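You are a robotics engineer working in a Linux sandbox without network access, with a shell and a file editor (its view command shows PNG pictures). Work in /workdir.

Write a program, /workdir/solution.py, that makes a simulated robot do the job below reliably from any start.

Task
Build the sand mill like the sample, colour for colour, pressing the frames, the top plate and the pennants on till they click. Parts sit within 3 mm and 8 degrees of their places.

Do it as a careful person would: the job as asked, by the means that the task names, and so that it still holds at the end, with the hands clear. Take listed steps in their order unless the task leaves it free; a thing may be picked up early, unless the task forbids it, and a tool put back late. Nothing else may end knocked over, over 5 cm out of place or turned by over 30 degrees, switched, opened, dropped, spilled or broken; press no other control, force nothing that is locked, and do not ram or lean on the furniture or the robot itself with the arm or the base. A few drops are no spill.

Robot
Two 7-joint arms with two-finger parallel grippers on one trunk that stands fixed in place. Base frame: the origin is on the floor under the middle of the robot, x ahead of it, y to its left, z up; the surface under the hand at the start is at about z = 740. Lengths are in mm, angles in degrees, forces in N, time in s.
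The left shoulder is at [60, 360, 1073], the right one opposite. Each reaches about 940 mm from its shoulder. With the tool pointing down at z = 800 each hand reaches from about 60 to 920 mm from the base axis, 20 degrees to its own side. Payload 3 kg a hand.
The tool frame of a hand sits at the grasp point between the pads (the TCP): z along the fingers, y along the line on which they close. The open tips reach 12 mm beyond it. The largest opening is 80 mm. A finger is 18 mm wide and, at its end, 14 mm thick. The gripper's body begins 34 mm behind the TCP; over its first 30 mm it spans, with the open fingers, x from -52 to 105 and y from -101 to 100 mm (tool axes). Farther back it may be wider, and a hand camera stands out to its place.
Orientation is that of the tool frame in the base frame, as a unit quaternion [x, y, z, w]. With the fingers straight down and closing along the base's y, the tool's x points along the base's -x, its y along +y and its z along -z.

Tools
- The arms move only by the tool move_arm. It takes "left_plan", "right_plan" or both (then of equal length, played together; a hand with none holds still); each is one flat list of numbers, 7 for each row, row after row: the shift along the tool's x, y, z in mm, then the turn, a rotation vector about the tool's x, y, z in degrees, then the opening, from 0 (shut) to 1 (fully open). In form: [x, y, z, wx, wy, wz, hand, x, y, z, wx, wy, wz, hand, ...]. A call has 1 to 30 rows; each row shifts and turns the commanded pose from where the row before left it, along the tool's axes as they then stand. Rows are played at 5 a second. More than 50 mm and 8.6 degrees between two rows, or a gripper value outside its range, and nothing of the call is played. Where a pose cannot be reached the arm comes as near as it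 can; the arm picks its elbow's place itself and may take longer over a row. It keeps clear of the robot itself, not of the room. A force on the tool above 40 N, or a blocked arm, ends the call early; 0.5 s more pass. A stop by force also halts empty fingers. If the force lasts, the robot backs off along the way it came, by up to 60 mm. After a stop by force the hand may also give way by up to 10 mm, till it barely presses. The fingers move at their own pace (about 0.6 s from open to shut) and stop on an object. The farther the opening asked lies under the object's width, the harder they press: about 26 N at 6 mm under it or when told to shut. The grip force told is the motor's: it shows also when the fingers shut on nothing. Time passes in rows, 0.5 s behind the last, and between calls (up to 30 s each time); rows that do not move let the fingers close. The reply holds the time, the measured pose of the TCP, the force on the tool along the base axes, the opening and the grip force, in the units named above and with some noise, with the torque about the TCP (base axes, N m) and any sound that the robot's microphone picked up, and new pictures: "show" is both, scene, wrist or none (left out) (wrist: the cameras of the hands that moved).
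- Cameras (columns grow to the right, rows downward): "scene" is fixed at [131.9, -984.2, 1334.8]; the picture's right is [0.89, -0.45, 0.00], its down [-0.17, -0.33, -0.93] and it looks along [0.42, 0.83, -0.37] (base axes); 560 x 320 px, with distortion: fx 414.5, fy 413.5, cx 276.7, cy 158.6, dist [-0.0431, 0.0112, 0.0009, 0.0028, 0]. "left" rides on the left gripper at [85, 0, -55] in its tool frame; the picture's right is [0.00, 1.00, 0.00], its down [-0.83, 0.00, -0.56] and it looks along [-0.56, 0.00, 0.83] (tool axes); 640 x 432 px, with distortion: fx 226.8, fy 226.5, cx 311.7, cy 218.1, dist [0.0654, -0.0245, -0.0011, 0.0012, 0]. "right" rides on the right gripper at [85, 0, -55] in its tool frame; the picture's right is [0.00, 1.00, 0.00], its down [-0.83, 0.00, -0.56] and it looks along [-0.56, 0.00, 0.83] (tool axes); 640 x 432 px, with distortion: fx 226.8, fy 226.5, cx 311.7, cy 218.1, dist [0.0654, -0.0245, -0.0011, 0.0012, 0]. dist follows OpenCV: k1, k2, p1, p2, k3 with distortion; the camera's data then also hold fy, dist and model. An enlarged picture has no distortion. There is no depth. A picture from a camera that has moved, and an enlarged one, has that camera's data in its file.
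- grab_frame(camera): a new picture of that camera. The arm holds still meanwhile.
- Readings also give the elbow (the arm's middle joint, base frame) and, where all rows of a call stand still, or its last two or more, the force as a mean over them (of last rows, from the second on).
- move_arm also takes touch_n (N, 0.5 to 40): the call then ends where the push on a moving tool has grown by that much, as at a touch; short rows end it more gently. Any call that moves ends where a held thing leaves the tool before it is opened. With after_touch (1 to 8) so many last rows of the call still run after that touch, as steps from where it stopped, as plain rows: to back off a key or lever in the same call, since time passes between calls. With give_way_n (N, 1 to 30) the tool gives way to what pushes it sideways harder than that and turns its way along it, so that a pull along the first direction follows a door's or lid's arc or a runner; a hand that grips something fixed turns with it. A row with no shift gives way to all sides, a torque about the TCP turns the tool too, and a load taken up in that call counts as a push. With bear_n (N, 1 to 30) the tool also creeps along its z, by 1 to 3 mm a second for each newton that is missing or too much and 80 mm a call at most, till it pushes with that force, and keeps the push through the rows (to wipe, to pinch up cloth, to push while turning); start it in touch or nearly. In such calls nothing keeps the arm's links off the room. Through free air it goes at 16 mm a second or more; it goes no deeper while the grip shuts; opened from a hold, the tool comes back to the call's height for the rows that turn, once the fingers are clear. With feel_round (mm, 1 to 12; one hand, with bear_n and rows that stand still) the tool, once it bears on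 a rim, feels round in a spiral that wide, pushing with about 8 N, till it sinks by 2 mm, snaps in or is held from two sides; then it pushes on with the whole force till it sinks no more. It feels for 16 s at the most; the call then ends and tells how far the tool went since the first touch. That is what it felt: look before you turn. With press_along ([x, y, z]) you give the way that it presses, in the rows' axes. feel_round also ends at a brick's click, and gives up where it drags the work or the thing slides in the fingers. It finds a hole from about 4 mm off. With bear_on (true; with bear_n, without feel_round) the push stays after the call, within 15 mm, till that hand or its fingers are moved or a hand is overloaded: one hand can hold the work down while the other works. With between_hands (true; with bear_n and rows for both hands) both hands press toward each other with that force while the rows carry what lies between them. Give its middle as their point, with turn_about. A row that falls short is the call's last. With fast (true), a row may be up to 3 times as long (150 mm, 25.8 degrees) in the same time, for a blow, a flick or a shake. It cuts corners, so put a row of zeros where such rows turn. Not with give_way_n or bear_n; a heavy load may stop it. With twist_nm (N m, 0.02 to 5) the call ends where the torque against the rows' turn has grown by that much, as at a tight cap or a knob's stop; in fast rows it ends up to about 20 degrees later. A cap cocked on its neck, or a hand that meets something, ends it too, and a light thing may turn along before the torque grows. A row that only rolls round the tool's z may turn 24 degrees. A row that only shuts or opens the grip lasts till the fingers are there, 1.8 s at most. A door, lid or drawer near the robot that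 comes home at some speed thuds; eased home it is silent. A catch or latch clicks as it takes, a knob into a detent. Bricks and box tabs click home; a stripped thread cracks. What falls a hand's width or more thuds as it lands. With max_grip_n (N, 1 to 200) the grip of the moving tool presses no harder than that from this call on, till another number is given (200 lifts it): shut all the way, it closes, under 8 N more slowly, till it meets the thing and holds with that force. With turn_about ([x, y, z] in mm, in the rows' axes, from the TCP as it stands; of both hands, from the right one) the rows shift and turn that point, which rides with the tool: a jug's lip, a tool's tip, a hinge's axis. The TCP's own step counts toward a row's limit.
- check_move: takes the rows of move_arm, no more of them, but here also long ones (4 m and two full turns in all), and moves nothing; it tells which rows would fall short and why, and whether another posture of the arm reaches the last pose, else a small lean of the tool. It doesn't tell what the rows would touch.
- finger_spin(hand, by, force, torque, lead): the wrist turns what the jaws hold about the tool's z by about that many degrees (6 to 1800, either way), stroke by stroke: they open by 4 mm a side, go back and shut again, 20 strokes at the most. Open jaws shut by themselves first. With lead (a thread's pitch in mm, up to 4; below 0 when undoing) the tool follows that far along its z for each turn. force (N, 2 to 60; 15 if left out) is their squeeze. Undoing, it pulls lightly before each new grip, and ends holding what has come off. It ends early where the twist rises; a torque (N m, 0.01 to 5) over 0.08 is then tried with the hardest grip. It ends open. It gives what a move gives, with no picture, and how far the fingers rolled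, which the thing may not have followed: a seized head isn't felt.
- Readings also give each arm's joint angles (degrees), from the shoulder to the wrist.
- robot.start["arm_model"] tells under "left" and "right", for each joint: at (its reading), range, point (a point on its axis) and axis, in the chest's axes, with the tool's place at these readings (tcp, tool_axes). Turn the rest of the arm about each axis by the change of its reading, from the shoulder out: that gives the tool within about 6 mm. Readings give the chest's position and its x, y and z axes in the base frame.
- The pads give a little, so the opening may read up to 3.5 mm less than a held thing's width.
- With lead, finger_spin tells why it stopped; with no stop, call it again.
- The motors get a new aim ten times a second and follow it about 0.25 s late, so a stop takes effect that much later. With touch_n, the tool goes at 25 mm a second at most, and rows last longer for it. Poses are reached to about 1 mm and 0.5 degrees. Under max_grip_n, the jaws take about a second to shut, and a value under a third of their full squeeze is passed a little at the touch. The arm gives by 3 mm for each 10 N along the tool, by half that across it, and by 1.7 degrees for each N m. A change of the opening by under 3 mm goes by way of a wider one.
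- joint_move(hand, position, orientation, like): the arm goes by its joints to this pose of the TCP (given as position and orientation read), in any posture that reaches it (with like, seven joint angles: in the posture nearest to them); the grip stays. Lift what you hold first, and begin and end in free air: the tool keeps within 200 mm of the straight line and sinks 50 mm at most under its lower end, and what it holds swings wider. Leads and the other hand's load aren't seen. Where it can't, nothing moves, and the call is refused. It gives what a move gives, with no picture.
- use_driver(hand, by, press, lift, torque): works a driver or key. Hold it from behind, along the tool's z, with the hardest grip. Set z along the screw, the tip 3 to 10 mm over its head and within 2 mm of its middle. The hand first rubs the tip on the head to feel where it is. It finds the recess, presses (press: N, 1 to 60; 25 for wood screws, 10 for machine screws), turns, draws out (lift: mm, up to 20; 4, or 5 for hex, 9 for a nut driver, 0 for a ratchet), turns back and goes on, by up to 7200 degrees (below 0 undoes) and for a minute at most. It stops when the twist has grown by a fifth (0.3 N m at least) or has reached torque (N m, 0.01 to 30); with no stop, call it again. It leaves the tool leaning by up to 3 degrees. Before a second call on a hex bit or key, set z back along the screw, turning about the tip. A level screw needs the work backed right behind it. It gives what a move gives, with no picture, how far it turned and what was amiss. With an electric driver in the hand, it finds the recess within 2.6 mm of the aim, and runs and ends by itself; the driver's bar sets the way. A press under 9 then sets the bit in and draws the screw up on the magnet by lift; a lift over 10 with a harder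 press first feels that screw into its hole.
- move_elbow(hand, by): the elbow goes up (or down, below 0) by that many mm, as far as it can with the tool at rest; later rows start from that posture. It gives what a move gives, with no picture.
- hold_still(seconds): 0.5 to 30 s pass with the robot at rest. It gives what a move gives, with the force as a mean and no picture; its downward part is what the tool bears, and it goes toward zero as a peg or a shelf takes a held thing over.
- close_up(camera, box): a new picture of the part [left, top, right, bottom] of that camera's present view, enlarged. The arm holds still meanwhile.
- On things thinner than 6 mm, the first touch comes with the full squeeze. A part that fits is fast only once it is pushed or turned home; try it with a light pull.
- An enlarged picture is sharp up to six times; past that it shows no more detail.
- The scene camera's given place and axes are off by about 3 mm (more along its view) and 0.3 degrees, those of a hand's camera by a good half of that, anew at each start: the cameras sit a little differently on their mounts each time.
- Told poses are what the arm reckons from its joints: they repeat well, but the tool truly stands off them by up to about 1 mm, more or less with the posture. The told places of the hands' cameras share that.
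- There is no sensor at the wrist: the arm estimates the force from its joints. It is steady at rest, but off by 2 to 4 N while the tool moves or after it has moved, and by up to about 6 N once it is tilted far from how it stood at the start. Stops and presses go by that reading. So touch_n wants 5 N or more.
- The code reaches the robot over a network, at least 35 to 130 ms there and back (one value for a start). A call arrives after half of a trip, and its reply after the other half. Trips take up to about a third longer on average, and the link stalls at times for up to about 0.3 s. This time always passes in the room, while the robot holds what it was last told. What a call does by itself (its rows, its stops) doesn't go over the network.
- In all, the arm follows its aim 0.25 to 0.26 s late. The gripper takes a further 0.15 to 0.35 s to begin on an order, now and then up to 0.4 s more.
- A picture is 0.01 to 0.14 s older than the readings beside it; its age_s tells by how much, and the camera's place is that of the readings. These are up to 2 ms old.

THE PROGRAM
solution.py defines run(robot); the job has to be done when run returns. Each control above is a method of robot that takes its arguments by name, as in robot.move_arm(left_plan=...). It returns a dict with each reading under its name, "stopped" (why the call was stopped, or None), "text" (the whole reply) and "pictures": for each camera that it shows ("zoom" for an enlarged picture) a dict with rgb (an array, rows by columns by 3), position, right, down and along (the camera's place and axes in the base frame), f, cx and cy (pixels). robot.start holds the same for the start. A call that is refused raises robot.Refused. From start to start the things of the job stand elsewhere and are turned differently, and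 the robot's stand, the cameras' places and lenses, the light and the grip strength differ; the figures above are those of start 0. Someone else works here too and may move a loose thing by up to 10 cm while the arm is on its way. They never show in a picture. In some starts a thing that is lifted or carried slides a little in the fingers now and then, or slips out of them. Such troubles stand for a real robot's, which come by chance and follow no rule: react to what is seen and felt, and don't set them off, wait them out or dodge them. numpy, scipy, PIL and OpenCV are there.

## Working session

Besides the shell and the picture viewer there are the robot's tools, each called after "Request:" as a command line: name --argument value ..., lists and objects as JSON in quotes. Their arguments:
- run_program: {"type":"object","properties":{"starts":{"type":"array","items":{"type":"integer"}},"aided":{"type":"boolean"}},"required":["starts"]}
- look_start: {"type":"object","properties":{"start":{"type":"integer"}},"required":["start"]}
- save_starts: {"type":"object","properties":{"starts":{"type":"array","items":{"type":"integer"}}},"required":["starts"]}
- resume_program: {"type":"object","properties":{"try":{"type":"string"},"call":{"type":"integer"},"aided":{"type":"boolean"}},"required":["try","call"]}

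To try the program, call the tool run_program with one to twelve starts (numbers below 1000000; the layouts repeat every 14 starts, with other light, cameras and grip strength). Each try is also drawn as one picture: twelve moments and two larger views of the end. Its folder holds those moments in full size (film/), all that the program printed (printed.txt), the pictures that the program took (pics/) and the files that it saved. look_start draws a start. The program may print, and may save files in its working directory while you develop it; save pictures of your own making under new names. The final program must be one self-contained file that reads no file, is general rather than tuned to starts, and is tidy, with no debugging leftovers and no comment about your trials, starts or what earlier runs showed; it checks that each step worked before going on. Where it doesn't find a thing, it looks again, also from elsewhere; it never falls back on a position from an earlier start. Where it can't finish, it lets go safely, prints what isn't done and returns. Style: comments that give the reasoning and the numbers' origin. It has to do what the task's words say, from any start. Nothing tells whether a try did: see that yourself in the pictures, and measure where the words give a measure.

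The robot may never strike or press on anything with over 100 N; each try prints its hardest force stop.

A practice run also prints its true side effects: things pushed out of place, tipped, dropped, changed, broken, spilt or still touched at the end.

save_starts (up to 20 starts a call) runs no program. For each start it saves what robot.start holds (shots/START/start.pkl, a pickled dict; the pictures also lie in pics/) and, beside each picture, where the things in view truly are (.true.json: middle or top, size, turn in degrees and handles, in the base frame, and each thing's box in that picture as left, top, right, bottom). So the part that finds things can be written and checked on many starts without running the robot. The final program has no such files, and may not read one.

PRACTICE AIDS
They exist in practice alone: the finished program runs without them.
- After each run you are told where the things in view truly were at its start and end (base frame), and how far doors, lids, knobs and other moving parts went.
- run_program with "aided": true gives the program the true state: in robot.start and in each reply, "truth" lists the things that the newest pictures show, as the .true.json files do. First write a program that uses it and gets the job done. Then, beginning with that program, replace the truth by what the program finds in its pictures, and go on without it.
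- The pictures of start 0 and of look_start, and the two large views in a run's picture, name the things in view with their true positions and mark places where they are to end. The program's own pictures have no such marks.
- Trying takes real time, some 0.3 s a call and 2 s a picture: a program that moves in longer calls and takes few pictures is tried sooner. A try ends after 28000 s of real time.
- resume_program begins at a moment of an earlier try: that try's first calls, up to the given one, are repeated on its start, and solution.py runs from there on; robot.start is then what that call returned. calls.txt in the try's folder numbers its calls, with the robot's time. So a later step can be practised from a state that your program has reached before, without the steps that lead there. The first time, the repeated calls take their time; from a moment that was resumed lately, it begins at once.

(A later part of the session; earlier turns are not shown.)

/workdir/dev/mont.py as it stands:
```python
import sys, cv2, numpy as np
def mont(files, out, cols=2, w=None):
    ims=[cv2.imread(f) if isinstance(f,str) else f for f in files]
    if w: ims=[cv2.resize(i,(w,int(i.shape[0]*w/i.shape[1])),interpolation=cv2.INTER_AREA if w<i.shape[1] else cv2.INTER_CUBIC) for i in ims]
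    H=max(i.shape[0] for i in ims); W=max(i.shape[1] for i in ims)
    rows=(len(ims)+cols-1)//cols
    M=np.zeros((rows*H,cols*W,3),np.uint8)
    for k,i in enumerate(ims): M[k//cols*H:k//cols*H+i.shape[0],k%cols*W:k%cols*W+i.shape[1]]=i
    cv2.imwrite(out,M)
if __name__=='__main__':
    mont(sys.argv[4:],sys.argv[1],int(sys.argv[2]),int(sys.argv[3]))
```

Request:
run_program --starts '[0,1,3,4,5,6,7,8,9,10,11,12]' --aided true

```text
start 0: the program ran to its end; ended at 9 s after 8 calls; force stops 0; side effects: none; picture: runs/004_start0/film.png
truly, at the start (base frame, mm): white catch pan middle [632.0, 7.0, 758.0], turned 154.0 degrees; purple pail middle [623.0, -82.0, 759.0], turned -141.0 degrees; yellow mill wheel middle [767.0, 258.0, 770.0], turned -90.0 degrees; pink mill wheel middle [678.0, 269.0, 770.0], turned 143.0 degrees; orange mill wheel middle [767.0, 158.0, 770.0], turned -90.0 degrees; yellow hopper middle [740.0, -202.0, 773.0], turned -90.0 degrees; green sieve middle [711.0, -124.0, 760.0], turned -159.0 degrees; blue frame middle [865.0, 148.0, 781.0], turned 100.0 degrees; red frame middle [885.0, 27.0, 781.0], turned 32.0 degrees; green frame middle [911.0, 252.0, 777.0], turned 93.0 degrees; white top plate middle [680.0, 115.0, 761.0], turned -90.0 degrees; red pennant middle [618.0, -135.0, 770.0], turned 87.0 degrees; red pennant middle [650.0, -227.0, 782.0], turned -50.0 degrees; paddle wheel axle middle [725.0, -359.0, 770.0], turned -90.0 degrees; sample mill middle [843.0, -161.0, 878.0], turned -90.0 degrees; steel weight middle [695.0, -468.0, 757.0], turned -86.0 degrees
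truly, at the end (base frame, mm): white catch pan middle [632.0, 7.0, 758.0], turned 154.0 degrees; purple pail middle [623.0, -82.0, 759.0], turned -141.0 degrees; yellow mill wheel middle [767.0, 258.0, 770.0], turned -90.0 degrees; pink mill wheel middle [678.0, 269.0, 770.0], turned 143.0 degrees; orange mill wheel middle [767.0, 158.0, 770.0], turned -90.0 degrees; yellow hopper middle [740.0, -202.0, 773.0], turned -90.0 degrees; green sieve middle [711.0, -124.0, 760.0], turned -159.0 degrees; blue frame middle [865.0, 148.0, 781.0], turned 100.0 degrees; red frame middle [885.0, 27.0, 781.0], turned 32.0 degrees; green frame middle [911.0, 252.0, 777.0], turned 93.0 degrees; white top plate middle [680.0, 115.0, 761.0], turned -90.0 degrees; red pennant middle [618.0, -135.0, 770.0], turned 87.0 degrees; red pennant middle [650.0, -227.0, 782.0], turned -50.0 degrees; teal mill foot middle [765.0, 29.0, 767.0], turned -90.0 degrees; mill work board middle [768.0, 30.0, 751.0], turned -90.0 degrees; sample mill middle [843.0, -161.0, 878.0], turned -90.0 degrees
go left [ 790.31574277   29.         1080.54979234] stopped None err 80.63086874336192 time_s: 8.4
left_position: [735.9, 88.4, 1084.0]
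left_orientation: [-0.001, 0.995, 0.002, -0.103]
left_ft_force: [1.5, -1.5, 0.1]
left_wrist_torque: [0.17, 0.22, 0.04]
left_finger_gap: 80.1
left_gripper_force: 0.0
left_joint angles: [18.5, 57.5, 7.7, 25.5, -2.1, 108.2, 22.9]
left_elbow: [351.0, 250.

start 1: the program ran to its end; ended at 9 s after 8 calls; force stops 0; side effects: none; picture: runs/004_start1/film.png
truly, at the start (base frame, mm): white catch pan middle [580.0, -147.0, 757.0], turned -99.0 degrees; purple pail middle [648.0, -171.0, 766.0], turned 89.0 degrees; yellow mill wheel middle [717.0, 108.0, 770.0], turned -90.0 degrees; pink mill wheel middle [601.0, 127.0, 770.0], turned 113.0 degrees; orange mill wheel middle [717.0, 8.0, 770.0], turned -90.0 degrees; yellow hopper middle [654.0, -354.0, 772.0], turned -88.0 degrees; green sieve middle [682.0, -257.0, 760.0], turned -90.0 degrees; blue frame middle [843.0, 17.0, 781.0], turned -64.0 degrees; red frame middle [814.0, -153.0, 781.0], turned 103.0 degrees; green frame middle [834.0, 134.0, 781.0], turned -129.0 degrees; white top plate middle [621.0, 16.0, 761.0], turned 31.0 degrees; red pennant middle [589.0, -264.0, 782.0], turned -151.0 degrees; red pennant middle [571.0, -364.0, 770.0], turned 157.0 degrees; sample mill middle [793.0, -311.0, 878.0], turned -90.0 degrees; teal mill foot middle [715.0, -121.0, 767.0], turned -90.0 degrees; mill work board middle [718.0, -120.0, 751.0], turned -90.0 degrees
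truly, at the end (base frame, mm): white catch pan middle [580.0, -147.0, 757.0], turned -99.0 degrees; purple pail middle [648.0, -171.0, 766.0], turned 89.0 degrees; yellow mill wheel middle [717.0, 108.0, 770.0], turned -90.0 degrees; pink mill wheel middle [601.0, 127.0, 770.0], turned 113.0 degrees; orange mill wheel middle [717.0, 8.0, 770.0], turned -90.0 degrees; yellow hopper middle [654.0, -354.0, 772.0], turned -88.0 degrees; green sieve middle [682.0, -257.0, 760.0], turned -90.0 degrees; blue frame middle [843.0, 17.0, 781.0], turned -64.0 degrees; red frame middle [814.0, -153.0, 781.0], turned 103.0 degrees; green frame middle [834.0, 134.0, 781.0], turned -129.0 degrees; white top plate middle [621.0, 16.0, 761.0], turned 31.0 degrees; red pennant middle [589.0, -264.0, 782.0], turned -151.0 degrees; red pennant middle [571.0, -364.0, 770.0], turned 157.0 degrees; teal mill foot middle [715.0, -121.0, 767.0], turned -90.0 degrees; mill work board middle [718.0, -120.0, 751.0], turned -90.0 degrees; sample mill middle [793.0, -311.0, 878.0], turned -90.0 degrees
go left [ 740.31574277 -121.         1080.54979234] stopped None err 112.54706707569039 time_s: 8.8
left_position: [685.1, -23.0, 1084.3]
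left_orientation: [0.0, 0.995, 0.002, -0.098]
left_ft_force: [-1.1, 1.3, 0.7]
left_wrist_torque: [-0.24, -0.04, 0.09]
left_finger_gap: 80.0
left_gripper_force: 0.1
left_joint angles: [28.4, 57.6, 4.8, 25.3, 1.7, 106.9, 31.8]
left_elbow: [330.2, 205.9

start 3: the program ran to its end; ended at 10 s after 8 calls; force stops 0; side effects: none; picture: runs/004_start3/film.png
truly, at the start (base frame, mm): white catch pan middle [585.0, -133.0, 759.0], turned -122.0 degrees; purple pail middle [571.0, 66.0, 754.0], turned -19.0 degrees; yellow mill wheel middle [717.0, 208.0, 770.0], turned -90.0 degrees; pink mill wheel middle [617.0, 243.0, 770.0], turned -45.0 degrees; orange mill wheel middle [717.0, 108.0, 770.0], turned -90.0 degrees; yellow hopper middle [690.0, -252.0, 773.0], turned -90.0 degrees; green sieve middle [701.0, -126.0, 760.0], turned 0.0 degrees; blue frame middle [834.0, 115.0, 781.0], turned -145.0 degrees; red frame middle [861.0, -10.0, 777.0], turned 82.0 degrees; green frame middle [837.0, 226.0, 781.0], turned -75.0 degrees; white top plate middle [630.0, 65.0, 761.0], turned -90.0 degrees; red pennant middle [796.0, -106.0, 782.0], turned 62.0 degrees; red pennant middle [607.0, -249.0, 782.0], turned 9.0 degrees; sample mill middle [793.0, -211.0, 878.0], turned -90.0 degrees; paddle wheel axle middle [675.0, -409.0, 770.0], turned -90.0 degrees; teal mill foot middle [715.0, -21.0, 767.0], turned -90.0 degrees
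truly, at the end (base frame, mm): white catch pan middle [585.0, -133.0, 759.0], turned -122.0 degrees; purple pail middle [571.0, 66.0, 754.0], turned -19.0 degrees; yellow mill wheel middle [717.0, 208.0, 770.0], turned -90.0 degrees; pink mill wheel middle [617.0, 243.0, 770.0], turned -45.0 degrees; orange mill wheel middle [717.0, 108.0, 770.0], turned -90.0 degrees; yellow hopper middle [690.0, -252.0, 773.0], turned -90.0 degrees; green sieve middle [701.0, -126.0, 760.0], turned 0.0 degrees; blue frame middle [834.0, 115.0, 781.0], turned -145.0 degrees; red frame middle [861.0, -10.0, 777.0], turned 82.0 degrees; green frame middle [837.0, 226.0, 781.0], turned -75.0 degrees; white top plate middle [630.0, 65.0, 761.0], turned -90.0 degrees; red pennant middle [796.0, -106.0, 782.0], turned 62.0 degrees; red pennant middle [607.0, -249.0, 782.0], turned 9.0 degrees; teal mill foot middle [715.0, -21.0, 767.0], turned -90.0 degrees; sample mill middle [793.0, -211.0, 878.0], turned -90.0 degrees; mill work board middle [718.0, -20.0, 751.0], turned -90.0 degrees
go left [ 740.31574277  -21.         1080.54979234] stopped None err 57.52786915268636 time_s: 9.5
left_position: [707.2, 26.0, 1082.5]
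left_orientation: [0.0, 0.994, 0.0, -0.11]
left_ft_force: [0.8, 2.3, -0.8]
left_wrist_torque: [-0.16, 0.07, 0.11]
left_finger_gap: 80.0
left_gripper_force: 0.0
left_joint angles: [22.7, 55.8, 9.1, 29.1, -1.6, 106.5, 28.3]
left_elbow: [338.0, 228.8, 11

start 4: the program ran to its end; ended at 9 s after 8 calls; force stops 1, the hardest at 43 N; side effects: none; picture: runs/004_start4/film.png
truly, at the start (base frame, mm): white catch pan middle [600.0, -166.0, 760.0], turned -45.0 degrees; purple pail middle [502.0, -117.0, 754.0], turned -54.0 degrees; yellow mill wheel middle [502.0, 88.0, 770.0], turned -45.0 degrees; pink mill wheel middle [374.0, -9.0, 758.0], turned -56.0 degrees; orange mill wheel middle [572.0, 18.0, 770.0], turned -45.0 degrees; yellow hopper middle [808.0, -256.0, 773.0], turned -45.0 degrees; green sieve middle [745.0, -190.0, 760.0], turned 140.0 degrees; blue frame middle [637.0, 84.0, 776.0], turned 131.0 degrees; red frame middle [774.0, -9.0, 781.0], turned 143.0 degrees; green frame middle [548.0, 167.0, 781.0], turned -72.0 degrees; white top plate middle [541.0, -74.0, 761.0], turned -45.0 degrees; red pennant middle [750.0, -327.0, 782.0], turned 135.0 degrees; red pennant middle [679.0, -220.0, 782.0], turned -39.0 degrees; teal mill foot middle [662.0, -75.0, 767.0], turned -45.0 degrees; mill work board middle [663.0, -73.0, 751.0], turned -45.0 degrees; sample mill middle [852.0, -155.0, 878.0], turned -45.0 degrees
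truly, at the end (base frame, mm): white catch pan middle [600.0, -166.0, 760.0], turned -45.0 degrees; purple pail middle [502.0, -117.0, 754.0], turned -54.0 degrees; yellow mill wheel middle [502.0, 88.0, 770.0], turned -45.0 degrees; pink mill wheel middle [374.0, -9.0, 758.0], turned -56.0 degrees; orange mill wheel middle [572.0, 18.0, 770.0], turned -45.0 degrees; yellow hopper middle [808.0, -256.0, 773.0], turned -45.0 degrees; green sieve middle [745.0, -190.0, 760.0], turned 140.0 degrees; blue frame middle [637.0, 84.0, 776.0], turned 131.0 degrees; red frame middle [774.0, -9.0, 781.0], turned 143.0 degrees; green frame middle [548.0, 167.0, 781.0], turned -72.0 degrees; white top plate middle [541.0, -74.0, 761.0], turned -45.0 degrees; red pennant middle [750.0, -327.0, 782.0], turned 135.0 degrees; red pennant middle [679.0, -220.0, 782.0], turned -39.0 degrees; sample mill middle [852.0, -155.0, 878.0], turned -45.0 degrees; teal mill foot middle [662.0, -75.0, 767.0], turned -45.0 degrees; mill work board middle [663.0, -73.0, 751.0], turned -45.0 degrees
go left [ 450.  400. 1100.] stopped stopped in row 6 (left hand): the force on the tool passed its limit at 43 N (the readings are from after the stop); the commanded pose is now the measured one err 130.1093386348574 time_s: 1.7
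left_position: [455.8, 274.6, 1065.8]
left_orientation: [0.004, 1.0, 0.001, 0.002]
left_ft_force: [-0.9, 0.5, 2.4]
left_wrist_torque: [0.07, -0.1, 0.09]
left_finger_gap: 80.0
left_gripper_force: 0.0
left_joint angles: [16.0, -24.7, -3.6, 144.9, -1.8, 59.6, 13.1]
left_elbow: [5.9, 381.1,

start 5: the program ran to its end; ended at 9 s after 8 calls; force stops 0; side effects: none; picture: runs/004_start5/film.png
truly, at the start (base frame, mm): white catch pan middle [630.0, -95.0, 760.0], turned -2.0 degrees; purple pail middle [874.0, -138.0, 754.0], turned -46.0 degrees; yellow mill wheel middle [717.0, 158.0, 770.0], turned -90.0 degrees; pink mill wheel middle [639.0, 191.0, 770.0], turned -92.0 degrees; orange mill wheel middle [717.0, 58.0, 770.0], turned -90.0 degrees; yellow hopper middle [690.0, -302.0, 773.0], turned -90.0 degrees; green sieve middle [682.0, -207.0, 760.0], turned -90.0 degrees; blue frame middle [854.0, 72.0, 779.0], turned 168.0 degrees; red frame middle [794.0, -99.0, 781.0], turned -93.0 degrees; green frame middle [789.0, 152.0, 781.0], turned 92.0 degrees; white top plate middle [630.0, 15.0, 761.0], turned -90.0 degrees; red pennant middle [575.0, -92.0, 770.0], turned -61.0 degrees; red pennant middle [605.0, -331.0, 782.0], turned 141.0 degrees; sample mill middle [793.0, -261.0, 878.0], turned -90.0 degrees; paddle wheel axle middle [675.0, -459.0, 770.0], turned -90.0 degrees; teal mill foot middle [715.0, -71.0, 767.0], turned -90.0 degrees
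truly, at the end (base frame, mm): white catch pan middle [630.0, -95.0, 760.0], turned -2.0 degrees; purple pail middle [874.0, -138.0, 754.0], turned -46.0 degrees; yellow mill wheel middle [717.0, 158.0, 770.0], turned -90.0 degrees; pink mill wheel middle [639.0, 191.0, 770.0], turned -92.0 degrees; orange mill wheel middle [717.0, 58.0, 770.0], turned -90.0 degrees; yellow hopper middle [690.0, -302.0, 773.0], turned -90.0 degrees; green sieve middle [682.0, -207.0, 760.0], turned -90.0 degrees; blue frame middle [854.0, 72.0, 779.0], turned 168.0 degrees; red frame middle [794.0, -99.0, 781.0], turned -93.0 degrees; green frame middle [789.0, 152.0, 781.0], turned 92.0 degrees; white top plate middle [630.0, 15.0, 761.0], turned -90.0 degrees; red pennant middle [575.0, -92.0, 770.0], turned -61.0 degrees; red pennant middle [605.0, -331.0, 782.0], turned 141.0 degrees; teal mill foot middle [715.0, -71.0, 767.0], turned -90.0 degrees; mill work board middle [717.0, -70.0, 751.0], turned -90.0 degrees; sample mill middle [793.0, -261.0, 878.0], turned -90.0 degrees
go left [ 740.31574277  -71.         1080.54979234] stopped None err 83.6269254851498 time_s: 8.5
left_position: [696.5, 0.2, 1082.6]
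left_orientation: [-0.001, 0.995, 0.001, -0.104]
left_ft_force: [-1.2, -1.2, 1.3]
left_wrist_torque: [0.33, -0.15, 0.07]
left_finger_gap: 79.9
left_gripper_force: 0.1
left_joint angles: [24.6, 57.9, 11.6, 25.4, -3.8, 107.5, 31.0]
left_elbow: [335.9, 21

start 6: the program ran to its end; ended at 8 s after 8 calls; force stops 0; side effects: none; picture: runs/004_start6/film.png
truly, at the start (base frame, mm): white catch pan middle [630.0, 5.0, 760.0], turned -2.0 degrees; purple pail middle [594.0, -108.0, 766.0], turned -54.0 degrees; yellow mill wheel middle [717.0, 258.0, 770.0], turned -90.0 degrees; pink mill wheel middle [622.0, 261.0, 770.0], turned 5.0 degrees; orange mill wheel middle [757.0, 160.0, 770.0], turned 60.0 degrees; yellow hopper middle [690.0, -202.0, 773.0], turned -90.0 degrees; green sieve middle [689.0, -114.0, 760.0], turned -170.0 degrees; blue frame middle [839.0, 158.0, 781.0], turned -100.0 degrees; red frame middle [858.0, 44.0, 778.0], turned -66.0 degrees; green frame middle [859.0, 279.0, 778.0], turned 180.0 degrees; white top plate middle [630.0, 115.0, 761.0], turned -90.0 degrees; red pennant middle [579.0, 121.0, 770.0], turned 108.0 degrees; red pennant middle [783.0, -38.0, 782.0], turned 126.0 degrees; sample mill middle [793.0, -161.0, 878.0], turned -90.0 degrees; paddle wheel axle middle [675.0, -359.0, 770.0], turned -90.0 degrees; steel weight middle [645.0, -468.0, 757.0], turned -86.0 degrees
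truly, at the end (base frame, mm): white catch pan middle [630.0, 5.0, 760.0], turned -2.0 degrees; purple pail middle [594.0, -108.0, 766.0], turned -54.0 degrees; yellow mill wheel middle [717.0, 258.0, 770.0], turned -90.0 degrees; pink mill wheel middle [622.0, 261.0, 770.0], turned 5.0 degrees; orange mill wheel middle [757.0, 160.0, 770.0], turned 60.0 degrees; yellow hopper middle [690.0, -202.0, 773.0], turned -90.0 degrees; green sieve middle [689.0, -114.0, 760.0], turned -170.0 degrees; blue frame middle [839.0, 158.0, 781.0], turned -100.0 degrees; red frame middle [858.0, 44.0, 778.0], turned -66.0 degrees; green frame middle [859.0, 279.0, 778.0], turned 180.0 degrees; white top plate middle [630.0, 115.0, 761.0], turned -90.0 degrees; red pennant middle [579.0, 121.0, 770.0], turned 108.0 degrees; red pennant middle [783.0, -38.0, 782.0], turned 126.0 degrees; sample mill middle [793.0, -161.0, 878.0], turned -90.0 degrees; teal mill foot middle [715.0, 29.0, 767.0], turned -90.0 degrees; mill work board middle [717.0, 30.0, 751.0], turned -90.0 degrees
go left [ 740.31574277   29.         1080.54979234] stopped None err 34.78992890906839 time_s: 8.0
left_position: [718.5, 56.1, 1080.6]
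left_orientation: [0.001, 0.993, -0.001, -0.115]
left_ft_force: [0.4, 0.3, 0.3]
left_wrist_torque: [0.07, -0.04, 0.08]
left_finger_gap: 80.0
left_gripper_force: 0.0
left_joint angles: [20.3, 56.1, 9.1, 28.7, -1.8, 107.5, 25.7]
left_elbow: [344.1, 241.

start 7: the program ran to its end; ended at 9 s after 8 calls; force stops 1, the hardest at 45 N; side effects: none; picture: runs/004_start7/film.png
truly, at the start (base frame, mm): white catch pan middle [736.0, -342.0, 756.0], turned 56.0 degrees; purple pail middle [717.0, 98.0, 754.0], turned 43.0 degrees; yellow mill wheel middle [471.0, 109.0, 770.0], turned 33.0 degrees; pink mill wheel middle [459.0, 14.0, 770.0], turned -45.0 degrees; orange mill wheel middle [522.0, 71.0, 770.0], turned -138.0 degrees; yellow hopper middle [808.0, -256.0, 773.0], turned -45.0 degrees; green sieve middle [735.0, -194.0, 760.0], turned -45.0 degrees; blue frame middle [627.0, 49.0, 781.0], turned -117.0 degrees; red frame middle [740.0, -16.0, 781.0], turned -126.0 degrees; green frame middle [567.0, 185.0, 781.0], turned -176.0 degrees; white top plate middle [527.0, -34.0, 761.0], turned -137.0 degrees; red pennant middle [604.0, -210.0, 770.0], turned 139.0 degrees; red pennant middle [785.0, -61.0, 782.0], turned -92.0 degrees; teal mill foot middle [662.0, -75.0, 767.0], turned -45.0 degrees; sample mill middle [852.0, -155.0, 878.0], turned -45.0 degrees; mill work board middle [663.0, -72.0, 751.0], turned -45.0 degrees
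truly, at the end (base frame, mm): white catch pan middle [736.0, -342.0, 756.0], turned 56.0 degrees; purple pail middle [717.0, 98.0, 754.0], turned 43.0 degrees; yellow mill wheel middle [471.0, 109.0, 770.0], turned 33.0 degrees; pink mill wheel middle [459.0, 14.0, 770.0], turned -45.0 degrees; orange mill wheel middle [522.0, 71.0, 770.0], turned -138.0 degrees; yellow hopper middle [808.0, -256.0, 773.0], turned -45.0 degrees; green sieve middle [735.0, -194.0, 760.0], turned -45.0 degrees; blue frame middle [627.0, 49.0, 781.0], turned -117.0 degrees; red frame middle [740.0, -16.0, 781.0], turned -126.0 degrees; green frame middle [567.0, 185.0, 781.0], turned -176.0 degrees; white top plate middle [527.0, -34.0, 761.0], turned -137.0 degrees; red pennant middle [604.0, -210.0, 770.0], turned 139.0 degrees; red pennant middle [785.0, -61.0, 782.0], turned -92.0 degrees; sample mill middle [852.0, -155.0, 878.0], turned -45.0 degrees; teal mill foot middle [662.0, -75.0, 767.0], turned -45.0 degrees; mill work board middle [663.0, -72.0, 751.0], turned -45.0 degrees
go left [ 450.  400. 1100.] stopped stopped in row 6 (left hand): the force on the tool passed its limit at 45 N (the readings are from after the stop); the commanded pose is now the measured one err 124.18695583675445 time_s: 1.6
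left_position: [455.2, 276.0, 1095.6]
left_orientation: [0.006, 1.0, 0.005, 0.004]
left_ft_force: [-1.3, -2.7, 1.9]
left_wrist_torque: [0.27, 0.03, 0.03]
left_finger_gap: 80.2
left_gripper_force: 0.0
left_joint angles: [14.6, -26.5, -2.2, 141.9, -1.8, 64.3, 12.8]
left_elbow: [-4.1, 380.0
go left [ 680.39631603  -57.90310712 1080.54979234] stopped None err 3.386820619878065 time_s: 8.4
left_position: [679.7, -59.2, 1083.6]
left_orientation: [-0.378, 0.917, -0.052, -0.117]
left_ft_force: [-2.1, 1.0, 1.8]
left_wrist_torque: [-0.12, -0.09, -0.24]
left_finger_gap: 80.2
left_gripper_force: 0.0
left_joint angles: [26.4, 45.1, 7.3, 49.8, 9.2, 88.5, 76.1]
left_elbow: [307.9, 2

start 8: the program ran to its end; ended at 8 s after 8 calls; force stops 0; side effects: none; picture: runs/004_start8/film.png
truly, at the start (base frame, mm): white catch pan middle [586.0, 50.0, 759.0], turned 1.0 degrees; purple pail middle [559.0, 11.0, 755.0], turned -100.0 degrees; yellow mill wheel middle [717.0, 308.0, 770.0], turned -90.0 degrees; pink mill wheel middle [642.0, 318.0, 770.0], turned -38.0 degrees; orange mill wheel middle [692.0, 197.0, 770.0], turned -80.0 degrees; yellow hopper middle [710.0, -178.0, 772.0], turned -82.0 degrees; green sieve middle [805.0, 103.0, 760.0], turned 2.0 degrees; blue frame middle [829.0, 7.0, 781.0], turned -5.0 degrees; red frame middle [794.0, 215.0, 781.0], turned 71.0 degrees; green frame middle [817.0, 318.0, 781.0], turned 91.0 degrees; white top plate middle [630.0, 165.0, 761.0], turned -90.0 degrees; red pennant middle [566.0, 146.0, 770.0], turned -28.0 degrees; red pennant middle [587.0, -143.0, 770.0], turned -36.0 degrees; sample mill middle [793.0, -111.0, 878.0], turned -90.0 degrees; teal mill foot middle [715.0, 79.0, 767.0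], turned -90.0 degrees; paddle wheel axle middle [675.0, -309.0, 770.0], turned -90.0 degrees
truly, at the end (base frame, mm): white catch pan middle [586.0, 50.0, 759.0], turned 1.0 degrees; purple pail middle [559.0, 11.0, 755.0], turned -100.0 degrees; yellow mill wheel middle [717.0, 308.0, 770.0], turned -90.0 degrees; pink mill wheel middle [642.0, 318.0, 770.0], turned -38.0 degrees; orange mill wheel middle [692.0, 197.0, 770.0], turned -80.0 degrees; yellow hopper middle [710.0, -178.0, 772.0], turned -82.0 degrees; green sieve middle [805.0, 103.0, 760.0], turned 2.0 degrees; blue frame middle [829.0, 7.0, 781.0], turned -5.0 degrees; red frame middle [794.0, 215.0, 781.0], turned 71.0 degrees; green frame middle [817.0, 318.0, 781.0], turned 91.0 degrees; white top plate middle [630.0, 165.0, 761.0], turned -90.0 degrees; red pennant middle [566.0, 146.0, 770.0], turned -28.0 degrees; red pennant middle [587.0, -143.0, 770.0], turned -36.0 degrees; sample mill middle [793.0, -111.0, 878.0], turned -90.0 degrees; teal mill foot middle [715.0, 79.0, 767.0], turned -90.0 degrees; mill work board middle [718.0, 80.0, 751.0], turned -90.0 degrees
go left [ 740.31574277   79.         1080.54979234] stopped None err 14.535992274213138 time_s: 8.0
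left_position: [730.7, 89.9, 1080.7]
left_orientation: [-0.002, 0.993, 0.0, -0.118]
left_ft_force: [-0.6, -0.1, -1.2]
left_wrist_torque: [0.09, -0.19, 0.17]
left_finger_gap: 79.9
left_gripper_force: 0.0
left_joint angles: [17.3, 57.2, 10.9, 26.7, -3.8, 109.0, 23.5]
left_elbow: [351.2, 25

start 9: the program ran to its end; ended at 9 s after 8 calls; force stops 0; side effects: none; picture: runs/004_start9/film.png
truly, at the start (base frame, mm): white catch pan middle [630.0, -145.0, 760.0], turned -2.0 degrees; purple pail middle [595.0, -222.0, 766.0], turned 47.0 degrees; yellow mill wheel middle [717.0, 108.0, 770.0], turned -90.0 degrees; pink mill wheel middle [625.0, 148.0, 770.0], turned 11.0 degrees; orange mill wheel middle [717.0, 8.0, 770.0], turned -90.0 degrees; yellow hopper middle [642.0, -294.0, 772.0], turned 5.0 degrees; green sieve middle [704.0, -267.0, 760.0], turned 36.0 degrees; blue frame middle [843.0, 3.0, 781.0], turned 107.0 degrees; red frame middle [865.0, -143.0, 776.0], turned -88.0 degrees; green frame middle [805.0, 108.0, 781.0], turned -87.0 degrees; white top plate middle [630.0, -35.0, 761.0], turned -90.0 degrees; red pennant middle [782.0, -198.0, 782.0], turned -17.0 degrees; red pennant middle [595.0, -377.0, 782.0], turned 152.0 degrees; sample mill middle [793.0, -311.0, 878.0], turned -90.0 degrees; teal mill foot middle [715.0, -121.0, 767.0], turned -90.0 degrees; paddle wheel axle middle [675.0, -509.0, 770.0], turned -90.0 degrees
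truly, at the end (base frame, mm): white catch pan middle [630.0, -145.0, 760.0], turned -2.0 degrees; purple pail middle [595.0, -222.0, 766.0], turned 47.0 degrees; yellow mill wheel middle [717.0, 108.0, 770.0], turned -90.0 degrees; pink mill wheel middle [625.0, 148.0, 770.0], turned 11.0 degrees; orange mill wheel middle [717.0, 8.0, 770.0], turned -90.0 degrees; yellow hopper middle [642.0, -294.0, 772.0], turned 5.0 degrees; green sieve middle [704.0, -267.0, 760.0], turned 36.0 degrees; blue frame middle [843.0, 3.0, 781.0], turned 107.0 degrees; red frame middle [865.0, -143.0, 776.0], turned -88.0 degrees; green frame middle [805.0, 108.0, 781.0], turned -87.0 degrees; white top plate middle [630.0, -35.0, 761.0], turned -90.0 degrees; red pennant middle [782.0, -198.0, 782.0], turned -17.0 degrees; red pennant middle [595.0, -377.0, 782.0], turned 152.0 degrees; teal mill foot middle [715.0, -121.0, 767.0], turned -90.0 degrees; mill work board middle [718.0, -120.0, 751.0], turned -90.0 degrees; sample mill middle [793.0, -311.0, 878.0], turned -90.0 degrees
go left [ 740.31574277 -121.         1080.54979234] stopped None err 112.24168286706386 time_s: 8.7
left_position: [685.0, -23.4, 1084.1]
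left_orientation: [0.0, 0.995, 0.001, -0.098]
left_ft_force: [2.3, 0.3, 0.3]
left_wrist_torque: [0.19, 0.12, -0.03]
left_finger_gap: 80.0
left_gripper_force: 0.0
left_joint angles: [27.8, 57.4, 7.1, 25.8, -0.1, 106.7, 32.1]
left_elbow: [329.9, 206.0,

start 10: the program ran to its end; ended at 9 s after 8 calls; force stops 0; side effects: none; picture: runs/004_start10/film.png
truly, at the start (base frame, mm): white catch pan middle [630.0, 5.0, 760.0], turned -2.0 degrees; purple pail middle [572.0, -86.0, 754.0], turned 22.0 degrees; yellow mill wheel middle [690.0, 294.0, 769.0], turned 82.0 degrees; pink mill wheel middle [634.0, 235.0, 770.0], turned -90.0 degrees; orange mill wheel middle [717.0, 158.0, 770.0], turned -90.0 degrees; yellow hopper middle [690.0, -202.0, 773.0], turned -90.0 degrees; green sieve middle [689.0, -113.0, 760.0], turned -150.0 degrees; blue frame middle [817.0, 122.0, 781.0], turned -59.0 degrees; red frame middle [823.0, 4.0, 781.0], turned -2.0 degrees; green frame middle [854.0, 299.0, 777.0], turned 15.0 degrees; white top plate middle [630.0, 115.0, 761.0], turned -90.0 degrees; red pennant middle [562.0, -30.0, 770.0], turned -76.0 degrees; red pennant middle [783.0, -53.0, 782.0], turned 143.0 degrees; sample mill middle [793.0, -161.0, 878.0], turned -90.0 degrees; paddle wheel axle middle [675.0, -359.0, 770.0], turned -90.0 degrees; teal mill foot middle [715.0, 29.0, 767.0], turned -90.0 degrees
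truly, at the end (base frame, mm): white catch pan middle [630.0, 5.0, 760.0], turned -2.0 degrees; purple pail middle [572.0, -86.0, 754.0], turned 22.0 degrees; yellow mill wheel middle [690.0, 294.0, 769.0], turned 82.0 degrees; pink mill wheel middle [634.0, 235.0, 770.0], turned -90.0 degrees; orange mill wheel middle [717.0, 158.0, 770.0], turned -90.0 degrees; yellow hopper middle [690.0, -202.0, 773.0], turned -90.0 degrees; green sieve middle [689.0, -113.0, 760.0], turned -150.0 degrees; blue frame middle [817.0, 122.0, 781.0], turned -59.0 degrees; red frame middle [823.0, 4.0, 781.0], turned -2.0 degrees; green frame middle [854.0, 299.0, 777.0], turned 15.0 degrees; white top plate middle [630.0, 115.0, 761.0], turned -90.0 degrees; red pennant middle [562.0, -30.0, 770.0], turned -76.0 degrees; red pennant middle [783.0, -53.0, 782.0], turned 143.0 degrees; sample mill middle [793.0, -161.0, 878.0], turned -90.0 degrees; teal mill foot middle [715.0, 29.0, 767.0], turned -90.0 degrees; mill work board middle [717.0, 30.0, 751.0], turned -90.0 degrees
go left [ 740.31574277   29.         1080.54979234] stopped None err 34.5967819497258 time_s: 9.1
left_position: [719.2, 56.4, 1081.1]
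left_orientation: [-0.001, 0.994, 0.002, -0.113]
left_ft_force: [0.0, -1.8, 0.5]
left_wrist_torque: [0.1, 0.02, 0.22]
left_finger_gap: 79.9
left_gripper_force: 0.0
left_joint angles: [20.2, 56.5, 9.8, 27.9, -2.7, 107.8, 26.0]
left_elbow: [345.0, 240.0

start 11: the program ran to its end; ended at 9 s after 8 calls; force stops 0; side effects: none; picture: runs/004_start11/film.png
truly, at the start (base frame, mm): white catch pan middle [605.0, -88.0, 760.0], turned -25.0 degrees; purple pail middle [575.0, -192.0, 754.0], turned -13.0 degrees; yellow mill wheel middle [773.0, 208.0, 770.0], turned -74.0 degrees; pink mill wheel middle [609.0, 209.0, 770.0], turned -140.0 degrees; orange mill wheel middle [717.0, 108.0, 770.0], turned -90.0 degrees; yellow hopper middle [690.0, -252.0, 773.0], turned -90.0 degrees; green sieve middle [682.0, -157.0, 760.0], turned -90.0 degrees; blue frame middle [805.0, 105.0, 781.0], turned -93.0 degrees; red frame middle [854.0, 13.0, 780.0], turned 158.0 degrees; green frame middle [868.0, 195.0, 779.0], turned 100.0 degrees; white top plate middle [601.0, 83.0, 761.0], turned -122.0 degrees; red pennant middle [620.0, -192.0, 782.0], turned -90.0 degrees; red pennant middle [601.0, -262.0, 782.0], turned 57.0 degrees; paddle wheel axle middle [675.0, -409.0, 770.0], turned -90.0 degrees; teal mill foot middle [715.0, -21.0, 767.0], turned -90.0 degrees; sample mill middle [793.0, -211.0, 878.0], turned -90.0 degrees
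truly, at the end (base frame, mm): white catch pan middle [605.0, -88.0, 760.0], turned -25.0 degrees; purple pail middle [575.0, -192.0, 754.0], turned -13.0 degrees; yellow mill wheel middle [773.0, 208.0, 770.0], turned -74.0 degrees; pink mill wheel middle [609.0, 209.0, 770.0], turned -140.0 degrees; orange mill wheel middle [717.0, 108.0, 770.0], turned -90.0 degrees; yellow hopper middle [690.0, -252.0, 773.0], turned -90.0 degrees; green sieve middle [682.0, -157.0, 760.0], turned -90.0 degrees; blue frame middle [805.0, 105.0, 781.0], turned -93.0 degrees; red frame middle [854.0, 13.0, 780.0], turned 158.0 degrees; green frame middle [868.0, 195.0, 779.0], turned 100.0 degrees; white top plate middle [601.0, 83.0, 761.0], turned -122.0 degrees; red pennant middle [620.0, -192.0, 782.0], turned -90.0 degrees; red pennant middle [601.0, -262.0, 782.0], turned 57.0 degrees; teal mill foot middle [715.0, -21.0, 767.0], turned -90.0 degrees; sample mill middle [793.0, -211.0, 878.0], turned -90.0 degrees; mill work board middle [717.0, -20.0, 751.0], turned -90.0 degrees
go left [ 740.31574277  -21.         1080.54979234] stopped None err 58.89235426273905 time_s: 9.2
left_position: [707.4, 27.8, 1082.4]
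left_orientation: [0.001, 0.994, -0.001, -0.109]
left_ft_force: [0.1, -0.9, -1.4]
left_wrist_torque: [0.05, 0.08, -0.07]
left_finger_gap: 80.0
left_gripper_force: 0.0
left_joint angles: [22.3, 54.2, 9.3, 31.9, -1.6, 105.2, 28.1]
left_elbow: [336.3, 23

start 12: the program ran to its end; ended at 8 s after 8 calls; force stops 0; side effects: none; picture: runs/004_start12/film.png
truly, at the start (base frame, mm): white catch pan middle [599.0, 62.0, 760.0], turned 13.0 degrees; purple pail middle [601.0, -69.0, 766.0], turned -3.0 degrees; yellow mill wheel middle [717.0, 308.0, 770.0], turned -90.0 degrees; pink mill wheel middle [611.0, 319.0, 770.0], turned -114.0 degrees; orange mill wheel middle [717.0, 208.0, 770.0], turned -90.0 degrees; yellow hopper middle [690.0, -152.0, 773.0], turned -90.0 degrees; green sieve middle [670.0, -79.0, 760.0], turned -3.0 degrees; blue frame middle [802.0, 156.0, 781.0], turned 72.0 degrees; red frame middle [861.0, 58.0, 778.0], turned 107.0 degrees; green frame middle [809.0, 333.0, 781.0], turned 79.0 degrees; white top plate middle [629.0, 201.0, 761.0], turned -6.0 degrees; red pennant middle [698.0, -16.0, 782.0], turned 167.0 degrees; red pennant middle [617.0, -228.0, 763.0], turned 140.0 degrees; sample mill middle [793.0, -111.0, 878.0], turned -90.0 degrees; paddle wheel axle middle [675.0, -309.0, 770.0], turned -90.0 degrees; yellow cabin middle [715.0, -418.0, 768.0], turned -85.0 degrees
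truly, at the end (base frame, mm): white catch pan middle [599.0, 62.0, 760.0], turned 13.0 degrees; purple pail middle [601.0, -69.0, 766.0], turned -3.0 degrees; yellow mill wheel middle [717.0, 308.0, 770.0], turned -90.0 degrees; pink mill wheel middle [611.0, 319.0, 770.0], turned -114.0 degrees; orange mill wheel middle [717.0, 208.0, 770.0], turned -90.0 degrees; yellow hopper middle [690.0, -152.0, 773.0], turned -90.0 degrees; green sieve middle [670.0, -79.0, 760.0], turned -3.0 degrees; blue frame middle [802.0, 156.0, 781.0], turned 72.0 degrees; red frame middle [861.0, 58.0, 778.0], turned 107.0 degrees; green frame middle [809.0, 333.0, 781.0], turned 79.0 degrees; white top plate middle [629.0, 201.0, 761.0], turned -6.0 degrees; red pennant middle [698.0, -16.0, 782.0], turned 167.0 degrees; red pennant middle [617.0, -228.0, 763.0], turned 140.0 degrees; sample mill middle [793.0, -111.0, 878.0], turned -90.0 degrees; teal mill foot middle [715.0, 79.0, 767.0], turned -90.0 degrees; mill work board middle [717.0, 80.0, 751.0], turned -90.0 degrees
go left [ 740.31574277   79.         1080.54979234] stopped None err 15.145736209296121 time_s: 7.9
left_position: [729.8, 89.9, 1080.5]
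left_orientation: [-0.001, 0.993, 0.001, -0.118]
left_ft_force: [0.0, 0.3, 0.1]
left_wrist_torque: [0.11, -0.16, 0.13]
left_finger_gap: 80.0
left_gripper_force: 0.1
left_joint angles: [17.7, 56.1, 8.9, 28.5, -2.1, 108.3, 23.2]
left_elbow: [349.0, 254.
```

```bash
cd /workdir; python3 - <<'EOF'
import sys; sys.path.insert(0,'dev')
from mont import mont
import cv2
S=[0,1,3,4,5,6,7,8,9,10,11,12]
mont([cv2.imread(f'runs/004_start{s}/samp.png')[::-1,::-1][:,170:450] for s in S],'pics/m1.png',6,230)
mont([cv2.imread(f'runs/004_start{s}/top.png')[::-1,::-1][40:380] for s in S],'pics/m2.png',3,620)
EOF
```

```text
(no output)
```

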